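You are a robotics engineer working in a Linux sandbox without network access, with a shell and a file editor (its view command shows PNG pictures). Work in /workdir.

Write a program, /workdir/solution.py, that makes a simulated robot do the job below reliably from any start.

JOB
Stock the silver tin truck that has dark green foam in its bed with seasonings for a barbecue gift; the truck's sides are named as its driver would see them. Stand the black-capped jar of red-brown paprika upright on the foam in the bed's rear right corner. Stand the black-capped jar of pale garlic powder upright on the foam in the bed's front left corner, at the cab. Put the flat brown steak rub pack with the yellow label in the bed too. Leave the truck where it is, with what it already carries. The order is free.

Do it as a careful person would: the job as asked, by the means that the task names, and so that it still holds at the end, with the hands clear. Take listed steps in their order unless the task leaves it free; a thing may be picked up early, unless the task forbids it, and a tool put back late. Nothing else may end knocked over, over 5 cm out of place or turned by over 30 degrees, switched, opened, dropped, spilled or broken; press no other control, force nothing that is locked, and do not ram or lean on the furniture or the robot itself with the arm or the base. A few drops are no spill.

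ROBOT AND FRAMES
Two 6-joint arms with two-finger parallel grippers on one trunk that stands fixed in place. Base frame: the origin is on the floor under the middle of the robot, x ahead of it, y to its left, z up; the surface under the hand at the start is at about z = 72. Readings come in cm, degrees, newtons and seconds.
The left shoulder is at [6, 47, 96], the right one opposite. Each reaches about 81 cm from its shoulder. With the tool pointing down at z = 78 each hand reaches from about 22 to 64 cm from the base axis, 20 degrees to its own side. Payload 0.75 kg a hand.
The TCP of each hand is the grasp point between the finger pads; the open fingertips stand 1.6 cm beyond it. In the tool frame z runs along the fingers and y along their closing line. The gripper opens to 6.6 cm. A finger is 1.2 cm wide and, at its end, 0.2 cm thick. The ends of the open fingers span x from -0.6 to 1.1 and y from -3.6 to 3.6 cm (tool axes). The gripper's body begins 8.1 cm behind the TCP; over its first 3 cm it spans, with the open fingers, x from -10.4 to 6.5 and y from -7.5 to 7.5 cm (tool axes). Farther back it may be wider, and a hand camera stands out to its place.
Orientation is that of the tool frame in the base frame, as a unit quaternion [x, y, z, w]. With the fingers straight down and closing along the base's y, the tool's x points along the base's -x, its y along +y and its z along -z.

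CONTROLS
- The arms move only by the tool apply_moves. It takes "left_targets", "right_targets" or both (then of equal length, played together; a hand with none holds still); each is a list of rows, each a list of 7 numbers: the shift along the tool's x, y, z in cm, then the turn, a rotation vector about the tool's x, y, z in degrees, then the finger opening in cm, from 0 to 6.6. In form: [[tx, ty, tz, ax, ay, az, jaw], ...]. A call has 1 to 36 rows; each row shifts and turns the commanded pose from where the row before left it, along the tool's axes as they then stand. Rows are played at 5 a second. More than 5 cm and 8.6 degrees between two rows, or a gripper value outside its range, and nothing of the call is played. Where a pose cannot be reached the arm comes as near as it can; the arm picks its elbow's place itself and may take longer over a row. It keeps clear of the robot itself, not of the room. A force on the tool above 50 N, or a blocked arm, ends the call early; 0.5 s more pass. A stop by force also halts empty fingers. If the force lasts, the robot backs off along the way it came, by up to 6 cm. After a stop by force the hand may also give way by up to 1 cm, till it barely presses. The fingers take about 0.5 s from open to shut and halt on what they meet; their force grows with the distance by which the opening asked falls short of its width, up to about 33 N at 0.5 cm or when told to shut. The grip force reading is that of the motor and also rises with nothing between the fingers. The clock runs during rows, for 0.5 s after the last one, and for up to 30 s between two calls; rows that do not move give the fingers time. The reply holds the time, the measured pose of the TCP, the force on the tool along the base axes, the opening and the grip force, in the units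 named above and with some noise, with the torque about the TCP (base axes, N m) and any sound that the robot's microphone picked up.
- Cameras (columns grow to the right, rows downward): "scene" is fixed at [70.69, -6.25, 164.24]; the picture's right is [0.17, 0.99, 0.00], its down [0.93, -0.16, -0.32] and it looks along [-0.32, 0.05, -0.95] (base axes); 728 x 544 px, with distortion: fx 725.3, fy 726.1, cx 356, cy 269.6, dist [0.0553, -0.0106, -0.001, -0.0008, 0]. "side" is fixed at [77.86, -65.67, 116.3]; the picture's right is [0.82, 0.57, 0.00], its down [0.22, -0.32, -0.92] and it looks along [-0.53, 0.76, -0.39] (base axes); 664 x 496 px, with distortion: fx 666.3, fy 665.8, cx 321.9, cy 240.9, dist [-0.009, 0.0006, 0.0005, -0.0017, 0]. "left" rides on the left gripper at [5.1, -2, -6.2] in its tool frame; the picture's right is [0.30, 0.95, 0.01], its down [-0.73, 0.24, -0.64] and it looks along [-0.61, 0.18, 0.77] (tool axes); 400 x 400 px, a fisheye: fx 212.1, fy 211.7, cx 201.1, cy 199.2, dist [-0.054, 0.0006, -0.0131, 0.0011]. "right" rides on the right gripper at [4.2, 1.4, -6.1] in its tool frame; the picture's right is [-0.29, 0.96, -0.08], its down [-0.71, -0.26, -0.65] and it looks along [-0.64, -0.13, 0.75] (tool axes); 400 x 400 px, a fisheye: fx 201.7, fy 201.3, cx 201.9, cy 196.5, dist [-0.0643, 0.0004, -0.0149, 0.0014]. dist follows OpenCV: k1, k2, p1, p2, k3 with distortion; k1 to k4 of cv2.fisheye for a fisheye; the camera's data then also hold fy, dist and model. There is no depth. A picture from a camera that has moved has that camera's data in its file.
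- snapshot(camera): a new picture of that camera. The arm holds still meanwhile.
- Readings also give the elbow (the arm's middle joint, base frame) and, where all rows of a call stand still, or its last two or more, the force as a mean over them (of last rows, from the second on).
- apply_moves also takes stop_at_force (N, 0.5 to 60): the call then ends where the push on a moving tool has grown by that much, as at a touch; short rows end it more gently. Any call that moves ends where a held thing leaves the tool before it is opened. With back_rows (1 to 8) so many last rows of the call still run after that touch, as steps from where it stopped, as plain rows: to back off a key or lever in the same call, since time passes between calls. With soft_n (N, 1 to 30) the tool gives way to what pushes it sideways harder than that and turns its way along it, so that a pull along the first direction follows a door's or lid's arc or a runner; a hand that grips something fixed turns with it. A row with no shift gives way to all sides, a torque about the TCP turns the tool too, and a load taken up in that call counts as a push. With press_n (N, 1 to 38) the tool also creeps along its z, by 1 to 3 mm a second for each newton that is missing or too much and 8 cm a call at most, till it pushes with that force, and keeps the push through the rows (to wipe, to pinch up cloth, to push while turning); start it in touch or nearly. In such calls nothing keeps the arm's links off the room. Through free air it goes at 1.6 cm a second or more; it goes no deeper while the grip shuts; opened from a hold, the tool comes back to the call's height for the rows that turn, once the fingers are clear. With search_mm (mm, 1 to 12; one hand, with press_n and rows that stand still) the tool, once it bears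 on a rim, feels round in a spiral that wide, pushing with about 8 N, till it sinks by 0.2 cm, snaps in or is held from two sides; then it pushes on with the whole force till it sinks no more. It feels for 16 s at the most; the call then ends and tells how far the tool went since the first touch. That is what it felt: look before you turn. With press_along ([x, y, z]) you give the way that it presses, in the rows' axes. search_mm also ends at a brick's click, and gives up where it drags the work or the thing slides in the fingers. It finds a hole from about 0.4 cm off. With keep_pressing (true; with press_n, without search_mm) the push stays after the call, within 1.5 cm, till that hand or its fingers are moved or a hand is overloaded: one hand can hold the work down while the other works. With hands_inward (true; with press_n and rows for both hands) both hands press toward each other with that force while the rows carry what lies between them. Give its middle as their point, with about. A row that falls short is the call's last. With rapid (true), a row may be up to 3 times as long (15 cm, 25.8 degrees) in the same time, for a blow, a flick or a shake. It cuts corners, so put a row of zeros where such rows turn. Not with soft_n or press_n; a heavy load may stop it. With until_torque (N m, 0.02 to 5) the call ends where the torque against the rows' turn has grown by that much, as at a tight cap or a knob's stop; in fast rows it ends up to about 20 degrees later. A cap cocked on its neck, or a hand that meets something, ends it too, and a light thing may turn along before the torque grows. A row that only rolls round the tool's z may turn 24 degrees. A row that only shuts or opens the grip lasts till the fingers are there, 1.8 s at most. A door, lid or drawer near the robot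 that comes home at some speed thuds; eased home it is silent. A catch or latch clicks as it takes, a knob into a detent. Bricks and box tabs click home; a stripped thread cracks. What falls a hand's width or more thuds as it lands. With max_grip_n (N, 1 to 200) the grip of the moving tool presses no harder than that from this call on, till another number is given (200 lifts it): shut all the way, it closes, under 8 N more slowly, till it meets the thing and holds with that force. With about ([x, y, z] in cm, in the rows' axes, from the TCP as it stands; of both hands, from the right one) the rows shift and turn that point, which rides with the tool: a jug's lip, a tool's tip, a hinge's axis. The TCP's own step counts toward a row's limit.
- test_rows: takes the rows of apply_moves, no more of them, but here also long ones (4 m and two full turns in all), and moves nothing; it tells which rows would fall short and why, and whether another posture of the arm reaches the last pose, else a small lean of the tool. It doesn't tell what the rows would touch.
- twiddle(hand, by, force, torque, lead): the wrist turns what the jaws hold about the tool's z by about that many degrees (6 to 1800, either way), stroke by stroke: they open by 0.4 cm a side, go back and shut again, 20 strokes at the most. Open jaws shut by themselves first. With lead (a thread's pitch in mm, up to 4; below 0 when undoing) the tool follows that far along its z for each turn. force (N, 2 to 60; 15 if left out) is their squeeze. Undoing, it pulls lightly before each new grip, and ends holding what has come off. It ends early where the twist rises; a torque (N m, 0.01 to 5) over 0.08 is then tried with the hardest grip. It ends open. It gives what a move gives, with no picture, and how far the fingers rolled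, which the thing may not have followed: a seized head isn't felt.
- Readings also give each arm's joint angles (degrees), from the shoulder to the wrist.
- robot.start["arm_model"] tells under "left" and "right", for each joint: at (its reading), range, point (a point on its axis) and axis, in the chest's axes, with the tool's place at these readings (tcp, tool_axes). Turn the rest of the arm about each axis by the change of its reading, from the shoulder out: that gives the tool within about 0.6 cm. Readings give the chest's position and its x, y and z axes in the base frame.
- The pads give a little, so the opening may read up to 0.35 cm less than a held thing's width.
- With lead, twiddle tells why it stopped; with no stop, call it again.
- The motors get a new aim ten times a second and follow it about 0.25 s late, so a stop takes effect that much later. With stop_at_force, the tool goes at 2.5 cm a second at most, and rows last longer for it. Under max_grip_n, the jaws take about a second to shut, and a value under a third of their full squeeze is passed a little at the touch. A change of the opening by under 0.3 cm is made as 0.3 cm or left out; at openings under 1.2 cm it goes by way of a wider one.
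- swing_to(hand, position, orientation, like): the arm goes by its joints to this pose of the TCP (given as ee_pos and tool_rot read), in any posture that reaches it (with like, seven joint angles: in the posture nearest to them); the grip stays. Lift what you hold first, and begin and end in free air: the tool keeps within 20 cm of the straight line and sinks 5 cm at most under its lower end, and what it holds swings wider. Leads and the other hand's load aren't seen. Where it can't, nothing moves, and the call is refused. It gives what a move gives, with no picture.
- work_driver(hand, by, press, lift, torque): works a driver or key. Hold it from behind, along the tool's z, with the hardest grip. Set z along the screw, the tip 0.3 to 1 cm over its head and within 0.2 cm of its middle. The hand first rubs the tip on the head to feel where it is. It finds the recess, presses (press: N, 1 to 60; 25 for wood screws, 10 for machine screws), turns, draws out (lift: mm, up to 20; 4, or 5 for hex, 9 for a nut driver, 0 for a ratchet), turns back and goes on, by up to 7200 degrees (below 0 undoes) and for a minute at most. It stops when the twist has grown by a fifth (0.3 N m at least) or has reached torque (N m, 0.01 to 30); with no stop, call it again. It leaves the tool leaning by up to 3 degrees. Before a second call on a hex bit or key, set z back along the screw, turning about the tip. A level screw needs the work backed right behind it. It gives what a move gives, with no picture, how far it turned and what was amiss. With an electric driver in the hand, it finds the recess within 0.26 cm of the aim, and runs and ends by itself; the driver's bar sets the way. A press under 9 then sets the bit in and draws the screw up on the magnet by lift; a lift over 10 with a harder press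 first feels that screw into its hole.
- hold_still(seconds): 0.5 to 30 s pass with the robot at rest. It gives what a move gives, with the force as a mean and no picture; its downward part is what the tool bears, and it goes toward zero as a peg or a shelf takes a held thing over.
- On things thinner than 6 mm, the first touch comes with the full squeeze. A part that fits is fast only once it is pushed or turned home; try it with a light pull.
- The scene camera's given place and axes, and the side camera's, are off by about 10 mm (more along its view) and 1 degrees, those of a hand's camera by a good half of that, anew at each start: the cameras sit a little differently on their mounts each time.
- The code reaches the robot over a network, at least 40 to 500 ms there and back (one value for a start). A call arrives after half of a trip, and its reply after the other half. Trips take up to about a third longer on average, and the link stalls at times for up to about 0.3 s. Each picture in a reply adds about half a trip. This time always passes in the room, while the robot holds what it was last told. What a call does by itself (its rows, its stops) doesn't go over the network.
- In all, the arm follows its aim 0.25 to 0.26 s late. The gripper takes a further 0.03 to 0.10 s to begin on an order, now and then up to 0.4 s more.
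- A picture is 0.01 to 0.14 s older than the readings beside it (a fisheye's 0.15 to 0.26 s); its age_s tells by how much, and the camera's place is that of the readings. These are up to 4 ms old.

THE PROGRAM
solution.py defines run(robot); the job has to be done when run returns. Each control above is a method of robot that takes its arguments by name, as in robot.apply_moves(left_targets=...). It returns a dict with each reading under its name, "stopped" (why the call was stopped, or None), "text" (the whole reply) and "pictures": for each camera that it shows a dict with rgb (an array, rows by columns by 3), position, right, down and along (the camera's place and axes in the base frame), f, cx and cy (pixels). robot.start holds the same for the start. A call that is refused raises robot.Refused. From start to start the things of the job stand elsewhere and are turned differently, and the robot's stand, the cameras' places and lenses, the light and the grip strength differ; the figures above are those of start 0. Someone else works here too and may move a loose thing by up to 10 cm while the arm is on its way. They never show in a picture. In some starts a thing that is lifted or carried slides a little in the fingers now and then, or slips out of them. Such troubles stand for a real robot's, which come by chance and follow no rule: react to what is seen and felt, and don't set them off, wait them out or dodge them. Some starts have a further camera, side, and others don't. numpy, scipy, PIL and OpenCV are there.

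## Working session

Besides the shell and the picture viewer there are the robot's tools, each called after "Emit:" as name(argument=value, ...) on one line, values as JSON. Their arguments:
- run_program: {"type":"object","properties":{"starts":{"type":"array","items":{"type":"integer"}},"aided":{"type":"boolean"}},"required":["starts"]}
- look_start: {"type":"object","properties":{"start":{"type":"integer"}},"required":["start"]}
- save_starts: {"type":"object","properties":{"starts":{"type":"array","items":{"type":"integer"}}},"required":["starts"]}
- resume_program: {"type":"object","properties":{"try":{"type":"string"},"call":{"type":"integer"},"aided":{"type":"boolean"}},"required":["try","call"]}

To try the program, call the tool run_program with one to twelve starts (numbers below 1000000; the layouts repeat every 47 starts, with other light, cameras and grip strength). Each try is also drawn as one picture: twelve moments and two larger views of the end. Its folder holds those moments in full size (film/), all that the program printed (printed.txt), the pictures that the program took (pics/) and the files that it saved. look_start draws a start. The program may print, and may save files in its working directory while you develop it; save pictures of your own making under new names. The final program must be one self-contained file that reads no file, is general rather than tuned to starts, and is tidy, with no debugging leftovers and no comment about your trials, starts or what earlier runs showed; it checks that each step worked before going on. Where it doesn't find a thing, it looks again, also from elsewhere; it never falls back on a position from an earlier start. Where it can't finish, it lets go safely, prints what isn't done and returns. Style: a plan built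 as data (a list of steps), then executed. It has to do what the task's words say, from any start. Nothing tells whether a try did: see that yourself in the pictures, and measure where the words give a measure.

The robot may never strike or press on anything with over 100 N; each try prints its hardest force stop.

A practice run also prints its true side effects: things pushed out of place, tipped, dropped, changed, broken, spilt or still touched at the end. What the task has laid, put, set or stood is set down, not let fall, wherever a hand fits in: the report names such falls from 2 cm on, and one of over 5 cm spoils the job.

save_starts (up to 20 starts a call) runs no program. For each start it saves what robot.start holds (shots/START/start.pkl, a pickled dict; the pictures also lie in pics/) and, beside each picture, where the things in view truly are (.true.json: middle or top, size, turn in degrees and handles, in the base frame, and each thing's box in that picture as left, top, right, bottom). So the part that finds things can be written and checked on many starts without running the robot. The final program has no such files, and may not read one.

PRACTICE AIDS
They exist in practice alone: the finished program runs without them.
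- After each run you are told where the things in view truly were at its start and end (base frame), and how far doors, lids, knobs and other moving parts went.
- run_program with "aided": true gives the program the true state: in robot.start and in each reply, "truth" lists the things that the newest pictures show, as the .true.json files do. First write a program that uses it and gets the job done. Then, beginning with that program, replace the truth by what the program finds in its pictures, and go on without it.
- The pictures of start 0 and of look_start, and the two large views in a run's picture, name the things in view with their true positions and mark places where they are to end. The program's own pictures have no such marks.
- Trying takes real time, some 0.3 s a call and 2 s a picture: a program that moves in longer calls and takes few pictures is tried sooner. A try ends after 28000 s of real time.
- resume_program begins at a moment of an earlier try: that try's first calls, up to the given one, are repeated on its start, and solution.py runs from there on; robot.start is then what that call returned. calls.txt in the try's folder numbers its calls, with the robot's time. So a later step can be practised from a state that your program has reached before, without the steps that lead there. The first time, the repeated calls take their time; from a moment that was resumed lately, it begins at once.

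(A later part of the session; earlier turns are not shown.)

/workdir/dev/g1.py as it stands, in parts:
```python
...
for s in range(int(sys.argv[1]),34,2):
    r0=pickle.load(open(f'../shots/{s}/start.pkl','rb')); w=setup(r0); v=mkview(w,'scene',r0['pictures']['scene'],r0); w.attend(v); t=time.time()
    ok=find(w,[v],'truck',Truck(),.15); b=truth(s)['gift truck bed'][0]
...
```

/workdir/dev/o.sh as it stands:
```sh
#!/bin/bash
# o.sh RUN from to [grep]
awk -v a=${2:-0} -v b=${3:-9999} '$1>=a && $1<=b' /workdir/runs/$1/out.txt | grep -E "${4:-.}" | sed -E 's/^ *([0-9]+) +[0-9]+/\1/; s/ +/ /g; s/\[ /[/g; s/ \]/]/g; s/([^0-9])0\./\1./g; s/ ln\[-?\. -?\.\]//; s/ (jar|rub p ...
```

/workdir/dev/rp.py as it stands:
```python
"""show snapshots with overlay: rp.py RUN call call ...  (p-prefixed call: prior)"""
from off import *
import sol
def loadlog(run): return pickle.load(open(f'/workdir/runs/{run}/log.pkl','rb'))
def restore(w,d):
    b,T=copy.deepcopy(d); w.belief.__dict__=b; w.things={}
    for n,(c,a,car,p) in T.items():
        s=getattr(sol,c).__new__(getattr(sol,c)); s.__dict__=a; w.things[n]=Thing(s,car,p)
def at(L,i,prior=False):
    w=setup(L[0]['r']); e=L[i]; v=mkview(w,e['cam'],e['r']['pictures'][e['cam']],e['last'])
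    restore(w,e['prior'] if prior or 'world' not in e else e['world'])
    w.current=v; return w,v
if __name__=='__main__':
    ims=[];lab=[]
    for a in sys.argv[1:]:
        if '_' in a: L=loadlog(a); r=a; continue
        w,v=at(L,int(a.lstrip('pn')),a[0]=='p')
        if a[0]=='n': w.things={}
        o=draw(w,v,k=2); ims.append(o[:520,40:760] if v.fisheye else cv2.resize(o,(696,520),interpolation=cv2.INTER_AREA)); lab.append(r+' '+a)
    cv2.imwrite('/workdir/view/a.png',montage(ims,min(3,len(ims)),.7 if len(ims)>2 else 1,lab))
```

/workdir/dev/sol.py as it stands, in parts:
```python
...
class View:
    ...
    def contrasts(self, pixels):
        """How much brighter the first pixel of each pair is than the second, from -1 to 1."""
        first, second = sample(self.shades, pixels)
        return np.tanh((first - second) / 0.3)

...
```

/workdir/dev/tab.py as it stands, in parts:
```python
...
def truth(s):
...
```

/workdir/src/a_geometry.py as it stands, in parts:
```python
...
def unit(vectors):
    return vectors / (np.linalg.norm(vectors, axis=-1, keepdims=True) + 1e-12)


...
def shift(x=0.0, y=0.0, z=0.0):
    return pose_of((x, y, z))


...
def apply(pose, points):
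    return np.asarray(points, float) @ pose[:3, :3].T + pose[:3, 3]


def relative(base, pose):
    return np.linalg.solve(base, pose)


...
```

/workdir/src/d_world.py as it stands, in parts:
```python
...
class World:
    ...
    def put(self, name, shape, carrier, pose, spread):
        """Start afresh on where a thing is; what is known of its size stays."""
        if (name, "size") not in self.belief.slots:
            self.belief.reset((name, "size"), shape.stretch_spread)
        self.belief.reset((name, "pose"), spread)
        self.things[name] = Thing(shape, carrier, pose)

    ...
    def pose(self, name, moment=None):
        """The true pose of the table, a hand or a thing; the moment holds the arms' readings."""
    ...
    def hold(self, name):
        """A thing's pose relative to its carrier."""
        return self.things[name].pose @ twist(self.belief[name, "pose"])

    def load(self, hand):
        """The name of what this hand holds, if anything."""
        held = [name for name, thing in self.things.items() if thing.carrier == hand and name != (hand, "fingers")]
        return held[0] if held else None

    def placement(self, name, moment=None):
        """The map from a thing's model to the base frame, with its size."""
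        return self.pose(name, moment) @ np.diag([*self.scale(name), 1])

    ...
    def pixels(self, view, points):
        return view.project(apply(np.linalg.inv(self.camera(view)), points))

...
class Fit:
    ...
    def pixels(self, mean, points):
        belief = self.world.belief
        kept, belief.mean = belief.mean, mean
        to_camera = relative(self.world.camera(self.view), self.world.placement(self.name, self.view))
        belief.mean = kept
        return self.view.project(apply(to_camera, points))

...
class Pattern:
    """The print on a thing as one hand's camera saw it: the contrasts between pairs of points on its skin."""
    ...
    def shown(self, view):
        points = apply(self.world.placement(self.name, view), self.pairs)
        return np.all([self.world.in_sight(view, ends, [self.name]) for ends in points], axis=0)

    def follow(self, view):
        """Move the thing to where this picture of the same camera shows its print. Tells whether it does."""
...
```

```bash
cd /workdir && cat dev/off.py dev/hy.py dev/jl.py dev/p1.py; W=170 dev/o.sh 011_start0 0 400
```

```text
import sys,pickle,time; sys.path.insert(0,'/workdir/dev')
from sol import *
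from mont import montage
from tab import truth
np.set_printoptions(suppress=True,linewidth=200,precision=2)
def setup(r0):
    chest=shift(0,0,96)
    chains={h:Chain(r0['arm_model'][h],chest) for h in HANDS}
    mounts={h:relative(pose_of(r0[h+'_ee_pos'],Rotation.from_quat(r0[h+'_tool_rot']).as_matrix()),camera_pose(r0['pictures'][h])) for h in HANDS}
    return World(chains,mounts)
def mkview(w,cam,pic,last):
    J={h:np.array(last[h+'_joint angles'])[w.chains[h].used] for h in HANDS}
    if cam in HANDS: J[cam]=w.chains[cam].inverse(camera_pose(pic)@np.linalg.inv(w.mounts[cam]),J[cam])
    return View(cam,pic,J,{h:last[h+'_opening'] for h in HANDS})
def load(run):
    L=pickle.load(open(f'/workdir/runs/{run}/log.pkl','rb')); w=setup(L[0]['r']); V=[]; T={}
    for e in L:
        for t in e['r'].get('truth',[]): T.setdefault(t['name'],t)
        if e['kind']=='snap': v=mkview(w,e['cam'],e['r']['pictures'][e['cam']],e['last']); v.tag=e['tag']; v.truth=e['r'].get('truth'); V.append(v)
    return w,V,T
def draw(w,v,names=None,k=2,g=.7):
    o=cv2.resize((255*(v.rgb[...,::-1]/255.)**g).astype(np.uint8),None,fx=k,fy=k,interpolation=cv2.INTER_CUBIC)
    for n in names or w.things:
        f=Fit.__new__(Fit); f.world,f.view,f.name=w,v,n; f.gather()
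        if len(f.points):
            for p,c in zip(f.pixels(w.belief.mean,f.points),f.channels): cv2.circle(o,tuple(int(z) for z in np.round((p+.5)*k-.5)),1 if k>1 else 0,(0,255,0) if c==0 else (255,100,0),-1)
    return o
def puttruth(w,T,sp=1):
    b=T['gift truck bed']
    w.put('truck',Truck(),'table',shift(*b['top'][:2])@turn(b['yaw']*Z),[.04*sp,.04*sp,0,0,0,.3*sp])
    for n,S in(('garlic jar',Jar),('paprika jar',Jar),('steak rub pack',Pack)):
        t=T[n]; w.put(n,S(),'table',shift(*t['centre'][:2])@turn(t['yaw']*Z),[.04*sp,.04*sp,0,0,0,.3*sp*(S is Pack)])
    w.belief.reset('table',[.04*sp],T['garlic jar']['foot_top_z'][0])
from rp import *
def series(run):
    L=loadlog(run); r0=L[0]['r']; w=setup(r0); out=[]
    P=lambda r,h:pose_of(r[h+'_ee_pos'],Rotation.from_quat(r[h+'_tool_rot']).as_matrix())
    C={h:P(r0,h) for h in HANDS}
    for i,e in enumerate(L):
        if e['kind']!='go': continue
        h=[k for k in e['k'] if 'targets' in k][0][:-8]; r=e['r']; ch=w.chains[h]
        for row in e['k'][h+'_targets']: C[h]=C[h]@twist(np.array(row[:6]))
        q=ch.inverse(P(r,h),np.array(r[h+'_joint angles'])[ch.used]); c=ch.inverse(C[h],q)
        tool,pts,ax=ch.links(q); F=np.array(r[h+'_contact_force']); M=np.array(r[h+'_ft_torque'])
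        tq=np.cross(ax,tool[:3,3]-pts)@F/100+ax@M
        out.append((i,h,q,c,tq,r['time_s']))
        if r['stopped']: C[h]=P(r,h)
    return out
if __name__=='__main__':
    S=series(sys.argv[1]); a,b=map(int,sys.argv[2:4]); last={}
    for i,h,q,c,tq,t in S:
        if a<=i<=b and h in last: print(i,h[0],'dc',(c-last[h][1])[[0,1,2,4]],'dq',(q-last[h][0])[[0,1,2,4]],'lag',(c-q)[[0,1,2,4]],'tq',tq[[0,1,2,4]])
        last[h]=(q,c)
from rp import *
L=loadlog(sys.argv[1]); a,b=map(int,sys.argv[2:4])
for i in range(a,b+1):
    e=L[i]
    if e['kind']=='go':
        h=[k for k in e['k'] if 'targets' in k][0][:-8]; r=e['r']; rows=np.array(e['k'][h+'_targets'])
        print(i,h[0],len(rows),np.delete(r[h+'_joint angles'],2),r[h+'_ee_pos'],r[h+'_contact_force'],r[h+'_opening'],r['stopped'] or '', r['text'][:110].replace('\n',' ') if 'short' in r['text'] or 'reach' in r['text'] else '')
from rp import *
def err(w,v,n,T):
    b=T['gift truck bed']; t=T[n]; c=apply(np.linalg.inv(shift(*b['top'])@turn(b['yaw']*Z)),t['centre'])
    P=relative(w.pose('truck'),w.pose(n,v)); return f"err{apply(P,t['size'][2]/2*Z)-c} ln{lean(P):.1f}/{t['tilt']}"
for run in sys.argv[1:]:
  L=loadlog(run); T={}; prev=None; pat=None
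  for i,e in enumerate(L):
    for t in e['r'].get('truth',[]): T[t['name']]=t
    if e['kind']!='snap' or e['cam']=='scene': continue
    held=[n for n,t in e['prior'][1].items() if t[2]==e['cam'] and isinstance(n,str)]
    if held:
        n=held[0]
        if pat is None:
            w0,v0=at(L,prev); pat=Pattern(w0,v0,n); size=w0.belief[n,'size']; hold=e['prior'][1][n][3]; print(run,n,pat.pairs.shape[1]); k=0
        w,v=at(L,i); old=err(w,v,n,T); pat.world=w; w.belief.mean[w.belief.slots[n,'size']]=size
        w.put(n,w.things[n].shape,e['cam'],hold,np.zeros(6)); t0=time.time(); pat.note=(0,0); r=pat.follow(v); hold=w.hold(n); k+=1
        if k in(1,2,3) or r<.7 or k==8: print(i,f'{pat.note[0]:.2f}',pat.note[1],err(w,v,n,T),f'{time.time()-t0:.1f}s')
    else: pat=None
    prev=i
0 > survey 
7 find truck [.68 .7 .73 .71] 
20 cal left .98 [.78 .79 .78 .79 .78]
36 cal right 1.00 [.82 .81 .82 .8 .82]
51 > locate steak 
51 find steak [1.88 1.83 .73 .33 1.55 .38 .78 1.44 .57 .53 .25 .55] est[8.81 -27.82 -4.5] err[.14 .14 .05] tilt0 low-4.6
51 > inspect steak 
58 trk ste 1.25 .84/4.99/.66/.82/1.23/.85|.84/2.85/.66/.82/.83/.85 est[9.03 -27.92 -4.49] err[.35 .03 .06] tilt0 low-4.6
58 > locate paprika 
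58 find paprika [. 2.99 . . . . . .] est[24.05 -5.85 -4.49] err[-.27 .23 .11] tilt0 low-4.6
58 > inspect paprika 
62 trk pap 1.43 .87/2.02/.75/.83/1.87/.94 r.20|.86/1.77/.75/.83/2.06/.93 r.20 est[24.43 -5.81 -4.51] err[.11 .27 .09] tilt0 low-4.6
62 > locate garlic 
62 find garlic [3.58 . . . . .29 . .] est[-24.14 -16.8 -4.52] err[.31 -.1 .03] tilt0 low-4.6
62 > inspect garlic 
69 trk gar 1.18 .65/1.09/.68/.85/1.03/.87 r.03|.65/1.02/.68/.85/1.05/.87 r.03 est[-24.16 -16.94 -4.51] err[.29 -.24 .04] tilt0 low-4.6
69 > stock garlic 
69 grip gar {} inf None
69 grip gar {'reach_thing': False} 2.15 right
69 grip gar {} .15 left 18 8.03 4.14
69 > pick garlic 
72 trk gar .63 .63/.6|.64/.5 est[-24.18 -16.95 -4.51] err[.27 -.25 .04] tilt0 low-4.6
73 settle [-.2 .2 -.6]
74 trk gar .67 .67/1.0|.66/1.0 est[-24.2 -16.95 -4.5] err[.25 -.25 .05] tilt0 low-4.6
75 settle [.1 1.5 -.4]
76 trk gar .56 .56/.8|.56/.8 est[-24.17 -16.98 -4.5] err[.28 -.28 .05] tilt0 low-4.6
78 settle [1. 2.4 .6] [.6 . 1.]
81 pat gar .95 [-.1 -.1 .2 .6 .4 .5] est[-24.43 -16.82 -2.81] ln[.3 .5] err[.26 -.26 -.06] tilt0 low-2.8
81 > put_down left est[-24.43 -16.82 -2.81] ln[.3 .5] err[.26 -.26 -.06] tilt0 low-2.8 
85 pat gar .88 est[.9 -26.94 -.59] ln[.2 -.2] err[.32 .08 -.14] tilt1 low-.5
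86 settle [-.7 -.3 .6]
87 pat gar .91 est[.62 -27.01 -3.06] ln[.3 -.3] err[.24 .02 -.11] tilt1 low-3.0
88 settle [.9 -.2 .9]
90 pat gar .92 est[.61 -27.09 -4.63] ln[.4 -.2] err[.23 .05 -.08] tilt0 low-4.6
90 > let_go left table est[.61 -27.09 -4.63] ln[.4 -.2] err[.23 .05 -.08] tilt0 low-4.6 
94 pat gar .91 est[.6 -27.1 -4.65] ln[.3 .3] err[.22 .08 -.1] tilt0 low-4.6
94 > stock garlic 
94 grip gar {} 2.27 right 32 9.30 4.14
94 grip gar {'reach_thing': False} 2.14 right
94 > pick garlic 
100 trk gar .77 .77/1.0|.78/.6 est[.63 -27.2 -4.65] ln[.3 .3] err[.24 -.02 -.1] tilt0 low-4.6
103 settle [1. -1.7 .6] [2.9 -.1 3.] [-.6 .1 1.6]
104 trk gar .76 .76/.4|.75/.4 est[.63 -27.21 -4.65] ln[.3 .3] err[.25 -.03 -.1] tilt0 low-4.6
105 settle [.5 -.1 .]
106 trk gar .65 .65/.5|.65/.4 est[.65 -27.24 -4.65] ln[.3 .3] err[.27 -.06 -.1] tilt0 low-4.6
107 settle [-.6 -1.3 .1]
110 pat gar .94 [. -.1 -. .1 -.1 .5] est[.51 -27.21 -2.72] ln[.5 .2] err[.35 -.11 -.17] tilt0 low-2.6
110 > put_down right est[.51 -27.21 -2.72] ln[.5 .2] err[.35 -.11 -.17] tilt0 low-2.6
114 pat gar .73 T.92/1.3 est[3.69 -1.29 3.44] ln[-.2 .5] err[.01 -.09 -.11] tilt0 low3.6
115 settle [.1 1. 2.]
116 pat gar .71 T.92/2.1 est[4.04 -1.35 .56] ln[-.5 .4] err[.01 . -.19] tilt1 low.8
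118 settle [1.8 1.5 5.7] [-. .1 -.3]
119 pat gar .72 T.94/1.2 est[5.47 .05 .66] ln[.4 -.5] err[-.03 -.07 -.19] tilt1 low.8
120 settle [-.9 -. 2.2]
121 pat gar .72 T.95/1.0 est[5.58 1.49 .37] ln[-. -.3] err[.01 -.03 -.18] tilt0 low.5
123 settle [.2 2. 4.] [1.5 .5 2.4]
124 pat gar .72 [-.1 . .4 .3 .9 .2] T.94/1.2 est[5.74 2.67 .03] ln[-1.3 .8] err[-.17 . -.42] tilt1 low.4
126 settle [3.2 2.3 10.2] [.4 1.3 1.1]
127 pat gar .76 T.90/1.9 est[5.66 2.55 1.39] ln[.1 .2] err[-.07 .05 -.46] tilt1 low1.8
131 settle [1.4 3. 7.5] [1.2 -.4 6.] [-.5 2.2 5.] [.6 .2 -.7]
133 pat gar .70 T.91/1.4 est[5.56 2.69 -.92] ln[.3 .1] err[-.26 .16 -.47] tilt1 low-.5
133 > let_go right truck est[5.56 2.69 -.92] ln[.3 .1] err[-.26 .16 -.47] tilt1 low-.5
137 pat gar .70 [-.1 .1 . .3 -.4 .3] T.87/.9 est[5.47 2.79 -.91] ln[-.1 -.1] err[-.26 .16 -.36] tilt0 low-.5
137 > stock paprika 
137 grip pap {} 1.82 right 46 7.46 3.72
137 grip pap {'reach_thing': False} .42 left
137 > pick paprika 
141 trk pap .77 .77/1.3|.76/.8 est[24.45 -5.83 -4.5] err[.32 .28 .1] tilt0 low-4.6
142 settle [.3 -.3 2.3]
143 trk pap .66 .66/.5|.67/.5 est[24.47 -5.81 -4.5] err[.35 .29 .1] tilt0 low-4.6
145 settle [1.5 -.6 3.5] [1.5 -1.3 2.9]
146 trk pap .54 .54/1.2|.57/1.1 est[24.41 -5.87 -4.51] err[.29 .24 .09] tilt0 low-4.6
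149 settle [-.8 -.7 3.8] [-2.1 -.2 -.1] [.5 -.5 -.6]
152 pat pap .94 [.1 .1 . .6 .1 -.4] est[24.45 -6.09 -2.78] ln[.2 -.6] err[.31 .17 .02] tilt1 low-2.8
152 > put_down right est[24.45 -6.09 -2.78] ln[.2 -.6] err[.31 .17 .02] tilt1 low-2.8
156 trk tru .00 .00/.0|.00/.0|.00/.0 
156 !! the truck is no longer where it was
157 > put_down right est[-5.03 -2.54 3.42] ln[-.5 .4] err[.1 -.27 .02] tilt1 low3.3
161 pat pap .86 est[.45 -27.35 -.58] ln[.5 .2] err[.57 -.12 -.08] tilt1 low-.6
162 settle [. -.2 .1]
163 pat pap .87 est[.57 -27.17 -3.1] ln[-.1 -.3] err[.46 -.1 -.1] tilt0 low-3.1
164 settle [-.1 .4 1.3]
166 pat pap .88 est[.51 -26.98 -4.59] ln[.2 -.3] err[.55 -.09 .01] tilt0 low-4.6
166 > let_go right table est[.51 -26.98 -4.59] ln[.2 -.3] err[.55 -.09 .01] tilt0 low-4.6
170 pat pap .87 est[.49 -26.99 -4.58] ln[-.3 -.4] err[.49 -.11 .02] tilt0 low-4.6
170 > survey 
175 find truck [.67 .66 .65 .67] 
189 cal left .95 [.78 .78 .78 .78 .78]
205 cal right .99 [.82 .83 .83 .83 .82]
220 > stock paprika 
220 grip pap {} .69 left 32 7.40 3.75
220 grip pap {'reach_thing': False} .42 left
220 > pick paprika 
224 trk pap .91 .91/2.4|.90/2.4 est[.28 -26.97 -4.57] ln[-.3 -.4] err[.28 -.09 .03] tilt0 low-4.6
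225 settle [-.2 -.1 -.3]
226 trk pap .83 .83/1.7|.82/1.7 est[.27 -26.98 -4.57] ln[-.3 -.4] err[.27 -.1 .03] tilt0 low-4.6
227 settle [-.2 .9 -.3]
228 trk pap .77 .77/.7|.71/.4 est[.3 -26.94 -4.57] ln[-.3 -.4] err[.3 -.06 .03] tilt0 low-4.6
229 settle [-.4 .7 -.3]
232 pat pap .89 [-. -.1 -. .5 -.1 -.] est[.24 -27.01 -2.97] ln[-.4 .1] err[.33 -.09 .03] tilt0 low-3.0
232 > put_down left est[.24 -27.01 -2.97] ln[-.4 .1] err[.33 -.09 .03] tilt0 low-3.0 
236 pat pap .65 [. . -. .9 -. .5] T.88/1.0 est[-5.22 -2.38 3.55] ln[-.6 .1] err[.01 -.21 .05] tilt0 low3.4
237 settle [-1. -.9 -.2]
238 pat pap .64 T.87/.8 est[-5.31 -2.32 1.39] ln[.2 .4] err[.09 -.12 .09] tilt1 low1.3
239 settle [.6 -1.1 2.9]
241 pat pap .67 T.83/.8 est[-5.13 -2.36 -.19] ln[-.5 -.2] err[. -.13 .11] tilt1 low-.3
241 > let_go left truck est[-5.13 -2.36 -.19] ln[-.5 -.2] err[. -.13 .11] tilt1 low-.3 
245 pat pap .62 [. . -. -2.2 -.9 .3] T.89/.7 est[-5.15 -2.33 -.2] ln[-2.1 -1.9] err[.07 -.2 .1] tilt2 low-.4
245 > stock steak 
245 grip ste {} .52 right 32 6.36 1.10
245 grip ste {'reach_thing': False} .16 right
245 > pick steak 
251 trk ste .75 .75/2.0|.75/.9 est[8.62 -28.03 -4.49] err[.14 -.06 .06] tilt0 low-4.6
252 settle [.3 1.3 -.4]
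253 trk ste .68 .68/2.3|.68/.5 est[8.66 -28.1 -4.49] err[.18 -.13 .06] tilt0 low-4.6
254 settle [-.5 -1. -.8]
255 trk ste .57 .37/3.8|.65/.9 est[8.91 -27.95 -4.49] err[.44 .03 .06] tilt0 low-4.6
256 settle [-.8 . .5]
259 pat ste .85 [-.1 -.1 . 3.6 -. 4.4] est[9.04 -27.93 -2.59] ln[-.9 .3] err[.2 .04 .06] tilt1 low-2.7
259 > put_down right est[9.04 -27.93 -2.59] ln[-.9 .3] err[.2 .04 .06] tilt1 low-2.7
263 pat ste .81 [.2 -.1 .1 .9 -3.7 2.3] T.83/1.3 est[2.46 -1.99 3.71] ln[2.2 -3.] err[.23 .11 .25] tilt3 low3.4
264 settle [1.4 -1.3 1.7]
265 pat ste .83 T.75/1.3 est[2.26 -2.37 1.3] ln[.2 .5] err[.26 .14 .25] tilt1 low1.0
267 settle [1.3 1.8 3.] [-1.5 -.2 2.2]
269 pat ste .84 [-. -.1 . .7 .9 1.2] T.77/2.0 est[2.34 -2.07 .2] ln[-.1 -.1] err[.25 .19 .25] tilt0 low.0
269 > let_go right truck est[2.34 -2.07 .2] ln[-.1 -.1] err[.25 .19 .25] tilt0 low.0
273 pat ste .76 T.77/.9 est[2.31 -2.01 .15] ln[.1 -.5] err[.23 .21 .2] tilt0 low.0
275 end gar est[5.47 2.79 -.91] ln[-.1 -.1] err[-.26 .16 -.46] tilt0 low-.5
275 end pap est[-5.15 -2.33 -.2] ln[-2.1 -1.9] err[.07 -.2 .1] tilt2 low-.4
275 end ste est[2.31 -2.01 .15] ln[.1 -.5] err[.23 .21 .2] tilt0 low.0
```

Emit:
save_starts(starts=[74,75,76,77,78,79,80,94,95,96,97,98,99,100,101,102,103,104,3,8])

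```text
shots/74: start.pkl, pics/000_scene.true.json, pics/000_right.true.json, pics/000_left.true.json, pics/000_side.true.json
shots/75: start.pkl, pics/000_scene.true.json, pics/000_right.true.json, pics/000_left.true.json, pics/000_side.true.json
shots/76: start.pkl, pics/000_scene.true.json, pics/000_right.true.json, pics/000_left.true.json, pics/000_side.true.json
shots/77: start.pkl, pics/000_scene.true.json, pics/000_right.true.json, pics/000_left.true.json, pics/000_side.true.json
shots/78: start.pkl, pics/000_scene.true.json, pics/000_right.true.json, pics/000_left.true.json, pics/000_side.true.json
shots/79: start.pkl, pics/000_scene.true.json, pics/000_right.true.json, pics/000_left.true.json, pics/000_side.true.json
shots/80: start.pkl, pics/000_scene.true.json, pics/000_right.true.json, pics/000_left.true.json, pics/000_side.true.json
shots/94: start.pkl, pics/000_scene.true.json, pics/000_right.true.json, pics/000_left.true.json, pics/000_side.true.json
shots/95: start.pkl, pics/000_scene.true.json, pics/000_right.true.json, pics/000_left.true.json, pics/000_side.true.json
shots/96: start.pkl, pics/000_scene.true.json, pics/000_right.true.json, pics/000_left.true.json, pics/000_side.true.json
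shots/97: start.pkl, pics/000_scene.true.json, pics/000_right.true.json, pics/000_left.true.json, pics/000_side.true.json
shots/98: start.pkl, pics/000_scene.true.json, pics/000_right.true.json, pics/000_left.true.json, pics/000_side.true.json
shots/99: start.pkl, pics/000_scene.true.json, pics/000_right.true.json, pics/000_left.true.json, pics/000_side.true.json
shots/100: start.pkl, pics/000_scene.true.json, pics/000_right.true.json, pics/000_left.true.json, pics/000_side.true.json
shots/101: start.pkl, pics/000_scene.true.json, pics/000_right.true.json, pics/000_left.true.json, pics/000_side.true.json
shots/102: start.pkl, pics/000_scene.true.json, pics/000_right.true.json, pics/000_left.true.json, pics/000_side.true.json
shots/103: start.pkl, pics/000_scene.true.json, pics/000_right.true.json, pics/000_left.true.json, pics/000_side.true.json
shots/104: start.pkl, pics/000_scene.true.json, pics/000_right.true.json, pics/000_left.true.json, pics/000_side.true.json
shots/3: start.pkl, pics/000_scene.true.json, pics/000_right.true.json, pics/000_left.true.json, pics/000_side.true.json
shots/8: start.pkl, pics/000_scene.true.json, pics/000_right.true.json, pics/000_left.true.json, pics/000_side.true.json
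```

```bash
cd /workdir && cat dev/tab.py | head -30; ls shots | sort -n | tr '\n' ' '
```

```text
import json,glob,pickle,os,sys
import numpy as np
def truth(s):
    T={}
    for f in sorted(glob.glob(f'/workdir/shots/{s}/pics/*.true.json')):
        for t in json.load(open(f))['things']:
            k=(t['name'],tuple(t.get('centre',t.get('top'))))
            T[k]=t
    D={}
    for (n,_),t in T.items(): D.setdefault(n,[]).append(t)
    return D
if __name__=='__main__':
  for s in sorted(int(x) for x in os.listdir('shots')):
    D=truth(s); d=pickle.load(open(f'shots/{s}/start.pkl','rb'))
    def g(n):
        if n not in D: return '-'
        t=D[n][0]; return f"{t.get('centre',t.get('top'))} {t['size']} y{t['yaw']:.0f} t{t.get('tilt','')}".replace(', ',',')
    print(s,'side' in d['pictures'],'T',g('tin gift truck'),'P',g('paprika jar'),'G',g('garlic jar'),'S',g('steak rub pack'))
0 1 2 3 4 5 6 7 8 9 10 11 12 13 14 15 16 17 18 19 20 21 22 23 24 25 26 27 28 29 30 31 32 33 50 51 52 54 55 57 58 60 61 62 64 65 66 67 68 69 70 71 72 73 74 75 76 77 78 79 80 94 95 96 97 98 99 100 101 102 103 104 
```

```bash
cd /workdir/dev && cat > tab3.py <<'E'
from tab import *
for s in [3,8,27,28,29,30,0,1,2]+list(range(74,81))+list(range(94,105)):
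    D=truth(s); d=pickle.load(open(f'../shots/{s}/start.pkl','rb'))
    g=lambda n:D[n][0] if n in D else None
    b=g('gift truck bed'); o=f"{s}({s%47}) cam{np.round(d['pictures']['scene']['position'])} bed{b['top']} {b['size'][:2]} y{b['yaw']:.0f}"
    for n in('garlic jar','paprika jar','steak rub pack'):
        t=g(n); o+=f" {n[0]}{np.round(t['centre'][:2])} h{t['size'][2]} z{t['foot_top_z'][0]}" if t else ' -'
    print(o.replace(', ',',').replace('. ',' ').replace('.]',']'))
E
python3 tab3.py
```

```text
3(3) cam[ 50  12 163] bed[48.1,4.0,76.8] [15.7,10.2] y-88 g[39 19] h9.0 z72.2 p[ 46 -23] h8.8 z72.2 s[ 35 -17] h8.9 z72.2
8(8) cam[ 27  11 169] bed[46.5,7.3,77.3] [15.9,10.3] y-85 g[41 24] h9.1 z72.6 p[ 47 -23] h8.5 z72.6 s[ 22 -17] h9.3 z72.6
27(27) cam[ 44 -10 206] bed[49.0,13.6,78.9] [15.8,10.2] y-85 g[29 45] h9.1 z74.2 p[ 39 -12] h8.5 z74.2 s[ 29 -14] h9.2 z74.2
28(28) cam[ 29  12 173] bed[49.9,-3.8,78.9] [15.8,10.2] y-93 g[39 25] h9.1 z74.2 p[ 40 -30] h8.7 z74.2 s[ 23 -15] h8.8 z74.2
29(29) cam[ 63  17 171] bed[58.1,-8.6,78.5] [15.7,10.2] y-97 g[41 30] h9.0 z73.9 p[ 42 -25] h9.1 z73.9 s[ 45 -10] h8.7 z73.9
30(30) cam[ 11   6 169] bed[47.4,17.0,77.5] [15.6,10.1] y-98 g[30 37] h8.9 z72.9 p[ 39 -13] h9.0 z72.9 s[25 -3] h8.5 z72.9
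0(0) cam[ 71  -6 164] bed[57.5,-2.9,76.6] [15.6,10.1] y-97 g[44 23] h8.9 z72.0 p[ 48 -26] h8.2 z72.0 s[29 -8] h8.7 z72.0
1(1) cam[ 66   1 164] bed[51.1,2.5,75.3] [15.2,9.8] y-98 g[40 29] h8.7 z70.8 p[ 39 -26] h8.1 z70.8 s[ 31 -25] h8.8 z70.8
2(2) cam[ 40 -15 161] bed[52.7,6.2,74.9] [15.1,9.8] y-91 g[45 22] h8.7 z70.5 p[ 47 -21] h8.0 z70.5 s[41  4] h8.4 z70.5
74(27) cam[ 51  28 171] bed[49.0,13.6,78.9] [15.8,10.2] y-85 g[29 45] h9.1 z74.2 p[ 39 -12] h8.5 z74.2 s[ 29 -14] h9.2 z74.2
75(28) cam[ 20   3 173] bed[49.9,-3.8,78.9] [15.8,10.2] y-93 g[39 25] h9.1 z74.2 p[ 40 -30] h8.7 z74.2 s[ 23 -15] h8.8 z74.2
76(29) cam[ 57  27 170] bed[58.1,-8.6,78.5] [15.7,10.2] y-97 g[41 30] h9.0 z73.9 p[ 42 -25] h9.1 z73.9 s[ 45 -10] h8.7 z73.9
77(30) cam[  7  11 168] bed[47.4,17.0,77.5] [15.6,10.1] y-98 g[30 37] h8.9 z72.9 p[ 39 -13] h9.0 z72.9 s[25 -3] h8.5 z72.9
78(31) cam[ 40  28 159] bed[48.4,2.7,75.9] [15.2,9.8] y-93 g[43 18] h8.7 z71.4 p[ 48 -22] h8.1 z71.4 s[36  1] h8.5 z71.4
79(32) cam[ 48  29 164] bed[48.9,3.9,77.3] [15.6,10.1] y-70 g[40 27] h8.9 z72.7 p[ 45 -27] h8.3 z72.7 s[ 35 -13] h9.1 z72.7
80(33) cam[ 36  26 200] bed[52.7,10.9,78.5] [15.9,10.3] y-88 g[39 26] h9.1 z73.8 p[ 48 -11] h9.5 z73.8 s[ 44 -17] h9.1 z73.8
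94(0) cam[ 60  13 167] bed[57.5,-2.8,76.6] [15.6,10.1] y-97 g[44 23] h8.9 z72.0 p[ 49 -26] h8.2 z72.0 s[29 -8] h8.7 z72.0
95(1) cam[ 48  14 168] bed[51.1,2.4,75.3] [15.2,9.8] y-98 g[40 29] h8.7 z70.8 p[ 39 -26] h8.1 z70.8 s[ 31 -25] h8.8 z70.8
96(2) cam[ 54  -0 161] bed[52.7,6.2,74.9] [15.1,9.8] y-91 g[45 22] h8.7 z70.5 p[ 47 -21] h8.0 z70.5 s[41  4] h8.4 z70.5
97(3) cam[ 61  16 196] bed[48.1,4.0,76.8] [15.7,10.2] y-88 g[39 19] h9.0 z72.2 p[ 46 -23] h8.8 z72.2 s[ 35 -17] h8.9 z72.2
98(4) cam[ 51 -33 194] bed[44.6,9.5,74.5] [15.1,9.8] y-74 g[37 29] h8.7 z70.1 p[ 38 -22] h8.9 z70.1 s[ 25 -21] h8.4 z70.1
99(5) cam[ 33  10 167] bed[52.8,0.1,75.9] [15.3,9.9] y-92 g[39 17] h8.8 z71.4 p[ 43 -26] h9.2 z71.4 s[ 39 -19] h8.9 z71.4
100(6) cam[ 56   8 166] bed[47.9,11.9,78.5] [15.8,10.2] y-85 g[36 28] h9.0 z73.9 p[ 45 -21] h8.4 z73.9 s[ 36 -19] h8.6 z73.9
101(7) cam[  2  17 166] bed[44.2,7.4,77.0] [15.7,10.1] y-84 g[28 36] h9.0 z72.4 p[ 38 -17] h9.6 z72.4 s[ 29 -18] h8.5 z72.4
102(8) cam[ 42   6 169] bed[46.5,7.3,77.3] [15.9,10.3] y-85 g[41 24] h9.1 z72.6 p[ 47 -23] h8.5 z72.6 s[ 22 -17] h9.3 z72.6
103(9) cam[ 32  -3 193] bed[51.1,8.0,76.6] [15.5,10.0] y-90 g[41 39] h8.9 z72.0 p[ 47 -15] h9.2 z72.0 s[ 29 -12] h8.5 z72.0
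104(10) cam[  8   2 162] bed[49.0,11.0,76.9] [15.8,10.2] y-86 g[34 32] h9.0 z72.2 p[ 43 -13] h8.7 z72.2 s[ 33 -12] h8.6 z72.2
```

```bash
cd /workdir && ls runs/010_start3 && cat runs/010_start3/printed.txt | head -20; grep -n -i -E "left the tool|thud" -r runs/010_start3/calls.txt | head -5 | cut -c1-300; W=140 dev/o.sh 010_start3 0 999 'ste|!!' | sed -n 8,30p
```

```text
calls.txt
film
film.png
log.pkl
out.txt
pics
printed.txt
solution.py
Setback: the truck is no longer where it was.
Setback: the right arm was stopped (stopped in row 5 (right hand): the held thing left the tool; the commanded pose is now the measured one).
Setback: no hand can take the steak rub pack.
Setback: no hand can take the steak rub pack.
Setback: no hand can take the steak rub pack.
Not done: the steak rub pack is not in its place.
257 grip ste {'reach_thing': False} .04 right
257 > pick steak 
261 trk ste .59 .67/.72/.89|.67/.78/.89 est[20.92 -14.46 -4.6] err[. -.42 .05] tilt0 low-4.6
263 trk ste .47 .60/.98/.79|.59/.57/.80 est[20.9 -14.54 -4.59] err[-.03 -.5 .06] tilt0 low-4.6
272 trk ste .33 .56/.73/.59|.56/.65/.59 est[20.87 -14.56 -4.59] err[-.05 -.52 .06] tilt0 low-4.6
278 trk ste .53 .75/2.75/.71|.77/2.01/.74 est[21.09 -14.44 -4.72] ln[-.3 .5] err[.15 -.36 -.07] tilt0 low-4.6
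280 trk ste .64 .83/.24/.78|.82/.17/.80 est[20.71 -14.1 -2.56] ln[.3 -.1] err[.2 -.28 -.11] tilt1 low-2.5
281 !! the right arm was stopped (stopped in row 5 (right hand): the held thing left the tool; the commanded pose is now the measured one)
285 > locate steak 
296 find steak [.49 .38 .4 .23 .97 . .78 .4] est[20.68 -15.49 -3.97] ln[26.4 -50.8] err[-.13 -.63 -1.17] tilt90 low-4.6
296 > inspect steak 
302 trk ste .43 .39/.31/.60/.38/1.54/.71|.39/.28/.60/.38/1.50/.67 est[20.63 -15.44 -3.98] ln[27.3 -50.4] err[-.11 -.54 -1.18] tilt90 low-4.6
302 > stock steak 
302 grip ste {} inf None
302 grip ste {'reach_thing': False} .04 right
302 grip ste {} inf None
302 !! no hand can take the steak
302 > stock steak 
302 grip ste {} inf None
302 grip ste {'reach_thing': False} .04 right
302 grip ste {} inf None
302 !! no hand can take the steak
302 > stock steak 
```

```bash
cd /workdir/dev && cat > sz.py <<'E'
from rp import *
import glob
for run in [r.split('/')[-1] for p in sys.argv[1:] for r in sorted(glob.glob(f'/workdir/runs/{p}*'))]:
    L=loadlog(run); T={}
    for e in L:
        for t in e['r'].get('truth',[]): T.setdefault(t['name'],t)
    i=max(i for i,e in enumerate(L) if e['kind']=='snap'); w,v=at(L,i); B=w.belief
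    print(run,'tab',B['table'],T['garlic jar']['foot_top_z'][0],'bed',T['gift truck bed']['size'][0],100*B['truck','size'],*[(n[0],T[n]['size'],100*B[n,'size']) for n in('garlic jar','paprika jar','steak rub pack')])
E
OMP_NUM_THREADS=1 python3 sz.py 011 | sed 's/array//g'
cat > p2.py <<'E'
from rp import *
L=loadlog('011_start0'); w0,v0=at(L,106); pat=Pattern(w0,v0,'garlic jar')
for i in (119,121,124,127):
    w,v=at(L,i); w1,_=at(L,121); w.put('garlic jar',w.things['garlic jar'].shape,'right',w1.hold('garlic jar'),np.zeros(6)); pat.world=w
    sh=pat.shown(v); fr=w.pose('right',v); P=w.placement('garlic jar',v); o=[]
    for dz in np.arange(-.6,1.01,.1):
        seen=v.contrasts(w.pixels(v,apply(fr@shift(z=dz)@relative(fr,P),pat.pairs[:,sh]))); o.append(unit(seen)@unit(pat.contrasts[sh]))
    pat.follow(v); print(i,sh.sum(),np.array(o),pat.note)
E
OMP_NUM_THREADS=1 python3 p2.py
```

```text
011_start0 tab [72.52] 72.0 bed 15.6 [-0.75] ('g', [4.0, 4.0, 8.9], ([-0.96,  0.48])) ('p', [3.7, 3.7, 8.2], ([-10.12,   1.79])) ('s', [3.6, 1.2, 8.7], ([-8.23, -5.88]))
011_start1 tab [71.12] 70.8 bed 15.2 [-2.68] ('g', [3.9, 3.9, 8.7], ([-3.29, -0.04])) ('p', [3.7, 3.7, 8.1], ([-10.98,   1.31])) ('s', [3.7, 1.2, 8.8], ([-3.15, -1.41]))
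011_start3 tab [75.54] 75.3 bed 16.4 [4.97] ('g', [4.2, 4.2, 9.4], ([4.32, 0.48])) ('p', [4.2, 4.2, 9.2], ([0.37, 2.31])) ('s', [3.7, 1.2, 9.3], ([0.37, 6.56]))
011_start8 tab [74.88] 75.0 bed 16.4 [5.14] ('g', [4.2, 4.2, 9.4], ([3.96, 1.38])) ('p', [4.0, 4.0, 8.8], ([-3.37,  2.57])) ('s', [3.9, 1.3, 9.6], ([-11.37,  -0.94]))
119 2875 [0.64 0.67 0.69 0.7  0.72 0.72 0.73 0.72 0.72 0.7  0.69 0.68 0.66 0.64 0.63 0.61 0.59] (np.float64(0.7312168333572262), array([ 0.02, -0.01, -0.14,  0.59, -0.35,  0.54]))
121 2717 [0.65 0.67 0.69 0.7  0.72 0.73 0.73 0.73 0.72 0.71 0.7  0.69 0.67 0.65 0.64 0.62 0.61] (np.float64(0.733248865276696), array([ 0.01,  0.  , -0.01, -0.03, -0.2 , -0.08]))
124 2467 [0.61 0.64 0.67 0.69 0.7  0.71 0.72 0.72 0.72 0.72 0.71 0.7  0.69 0.67 0.66 0.64 0.63] (np.float64(0.7279181834429793), array([ 0.02, -0.  , -0.08,  0.16, -0.47,  0.21]))
127 2729 [0.66 0.7  0.72 0.75 0.76 0.77 0.77 0.77 0.76 0.75 0.73 0.7  0.68 0.66 0.63 0.61 0.6 ] (np.float64(0.7773643890689605), array([ 0.03, -0.02, -0.09,  0.19, -0.42,  0.51]))
```

```bash
cd /workdir/dev && cat > sz2.py <<'E'
from rp import *
n='steak rub pack'
for run in sys.argv[1:]:
    L=loadlog(run); last=None; o=[]
    for i,e in enumerate(L):
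        if e['kind']=='snap' and (n,'size') in e.get('world',e['prior'])[0]['slots']:
            b=e.get('world',e['prior'])[0]; s=(100*b['mean'][b['slots'][n,'size']]).round()
            if last is None or abs(s-last).max()>0: o.append(f'{i}{s}')
            last=s
    print(run,*o)
E
OMP_NUM_THREADS=1 python3 sz2.py 011_start0 011_start1 011_start3 011_start8; W=150 ./o.sh 011_start8 0 999 'ste' | head -12;  OMP_NUM_THREADS=1 python3 rp.py 011_start0 58 251 253 255 011_start8 187 189
```

```text
011_start0 56[-5. -8.] 58[-9. -6.] 76[-9. -7.] 100[-9. -6.] 210[-8. -6.]
011_start1 55[-4. -1.] 59[-3. -1.] 126[-3. -2.] 154[-3. -1.]
011_start3 55[0. 7.] 69[0. 6.] 137[0. 7.]
011_start8 56[-10.  -1.] 60[-12.  -0.] 82[-12.  -1.] 141[-12.  -0.] 146[-12.  -1.] 177[-11.  -1.]
51 > locate steak 
51 find steak [1.5 . . . . .71 .9 .68 . .11 . .4] est[22.51 -27.38 -4.79] err[-.21 -.19 .01] tilt0 low-4.8
51 > inspect steak 
60 trk ste 1.05 .66/5.13/.93/.53/3.19/.82|.66/1.82/.94/.50/3.37/.83 est[22.54 -27.46 -4.78] err[-.17 -.28 .02] tilt0 low-4.8
166 > stock steak 
166 grip ste {} .58 left 39 6.87 1.06
166 grip ste {'reach_thing': False} .04 left
166 > pick steak 
172 trk ste .39 .39/2.9|.43/1.1 est[21.5 -27.35 -4.78] err[-.15 .06 .02] tilt0 low-4.8
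175 trk ste .35 .35/2.2|.35/.6 est[21.6 -27.41 -4.77] err[-.05 .01 .03] tilt0 low-4.8
177 trk ste .40 .40/1.9|.38/1.2 est[21.53 -27.5 -4.78] err[-.12 -.09 .02] tilt0 low-4.8
182 pat ste .76 [-. -.1 . -1.9 -.2 -1.9] est[21.48 -27.57 -3.06] ln[.1 .] err[-.06 -.17 -.06] tilt0 low-3.0Traceback (most recent call last):
  File "/workdir/dev/rp.py", line 17, in <module>
    w,v=at(L,int(a.lstrip('pn')),a[0]=='p')
        ~~^^^^^^^^^^^^^^^^^^^^^^^^^^^^^^^^^
  File "/workdir/dev/rp.py", line 10, in at
    w=setup(L[0]['r']); e=L[i]; v=mkview(w,e['cam'],e['r']['pictures'][e['cam']],e['last'])
                                           ~^^^^^^^
KeyError: 'cam'
```

```bash
cd /workdir/dev && OMP_NUM_THREADS=1 python3 rp.py 011_start0 58 251 255 011_start8 56 60 172
```

```text
(no output)
```

View /workdir/view/a.png

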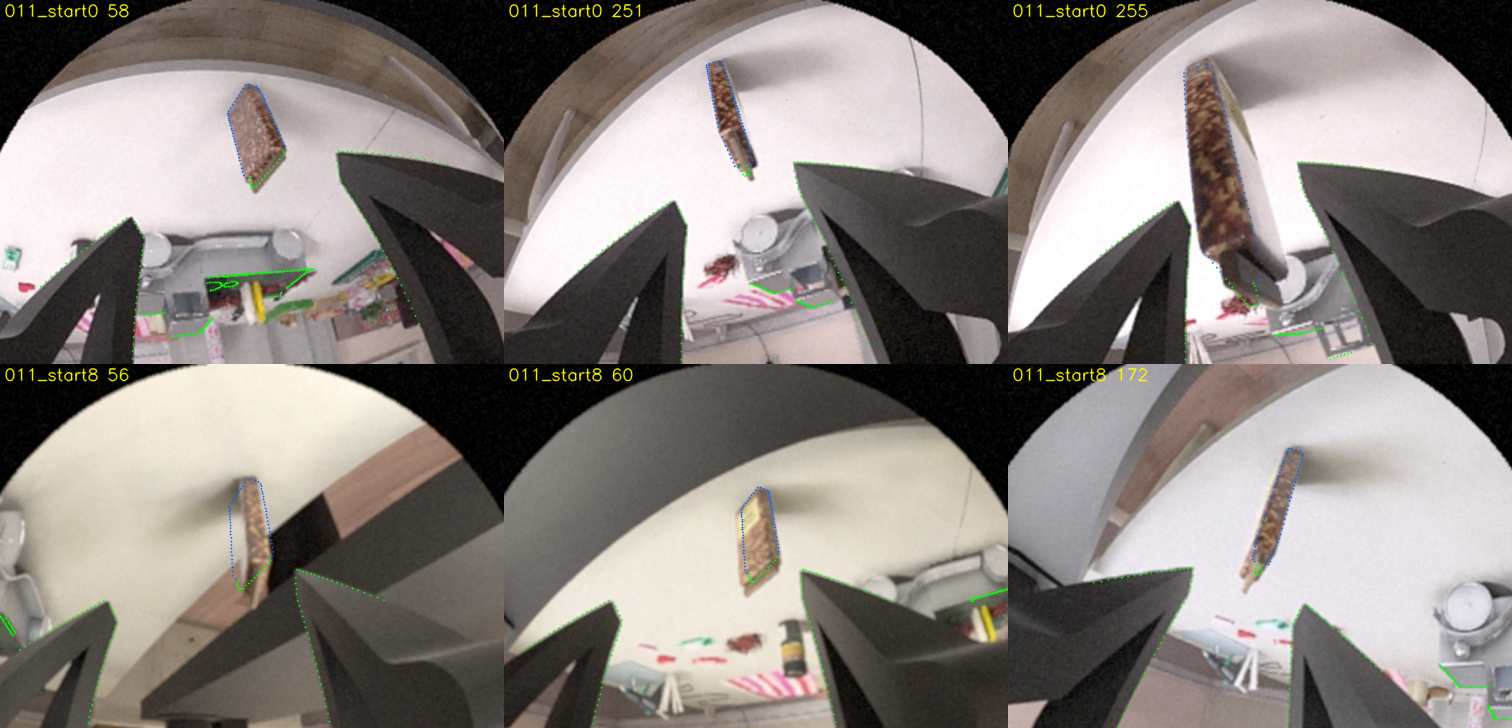

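```bash
cd /workdir/dev && cat > tab4.py <<'E'
from tab import *
np.set_printoptions(precision=3,suppress=True,linewidth=200)
R={n:[] for n in('garlic jar','paprika jar','steak rub pack')}; Tz=[]
for s in range(34):
    D=truth(s); k=D['tin gift truck'][0]['size'][0]; b=D['gift truck bed'][0]['size'][0]
    Tz.append((k,b,D['garlic jar'][0]['foot_top_z'][0]))
    for n in R:
        if n in D: R[n].append(np.array(D[n][0]['size'])/(b/15.65))
for n in R: a=np.array(R[n]); print(n,a.mean(0),a.std(0)/a.mean(0),a.min(0),a.max(0),np.corrcoef(a.T)[0])
T=np.array(Tz); print(T.mean(0),T.std(0),(T[:,2]-72*T[:,1]/15.65).mean(),(T[:,2]-72*T[:,1]/15.65).std())
E
python3 tab4.py
```

```text
Traceback (most recent call last):
  File "/workdir/dev/tab4.py", line 5, in <module>
    D=truth(s); k=D['tin gift truck'][0]['size'][0]; b=D['gift truck bed'][0]['size'][0]
                  ~^^^^^^^^^^^^^^^^^^
KeyError: 'tin gift truck'
```

```bash
cd /workdir/dev && sed -i "s/k=D\['tin gift truck'\]\[0\]\['size'\]\[0\]; /k=0; /" tab4.py && python3 tab4.py
```

```text
garlic jar [4.047 4.047 8.968] [0.007 0.007 0.004] [3.989 3.989 8.899] [4.092 4.092 9.044] [1.    1.    0.403]
paprika jar [3.991 3.991 8.865] [0.047 0.047 0.049] [3.707 3.707 8.226] [4.324 4.324 9.575] [1.    1.    0.986]
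steak rub pack [3.701 1.199 8.811] [0.026 0.029 0.025] [3.511 1.104 8.465] [3.837 1.288 9.154] [ 1.     0.577 -0.093]
[ 0.    15.547 72.112] [0.    0.253 1.179] 0.58535989475663 0.6371494965891628
```

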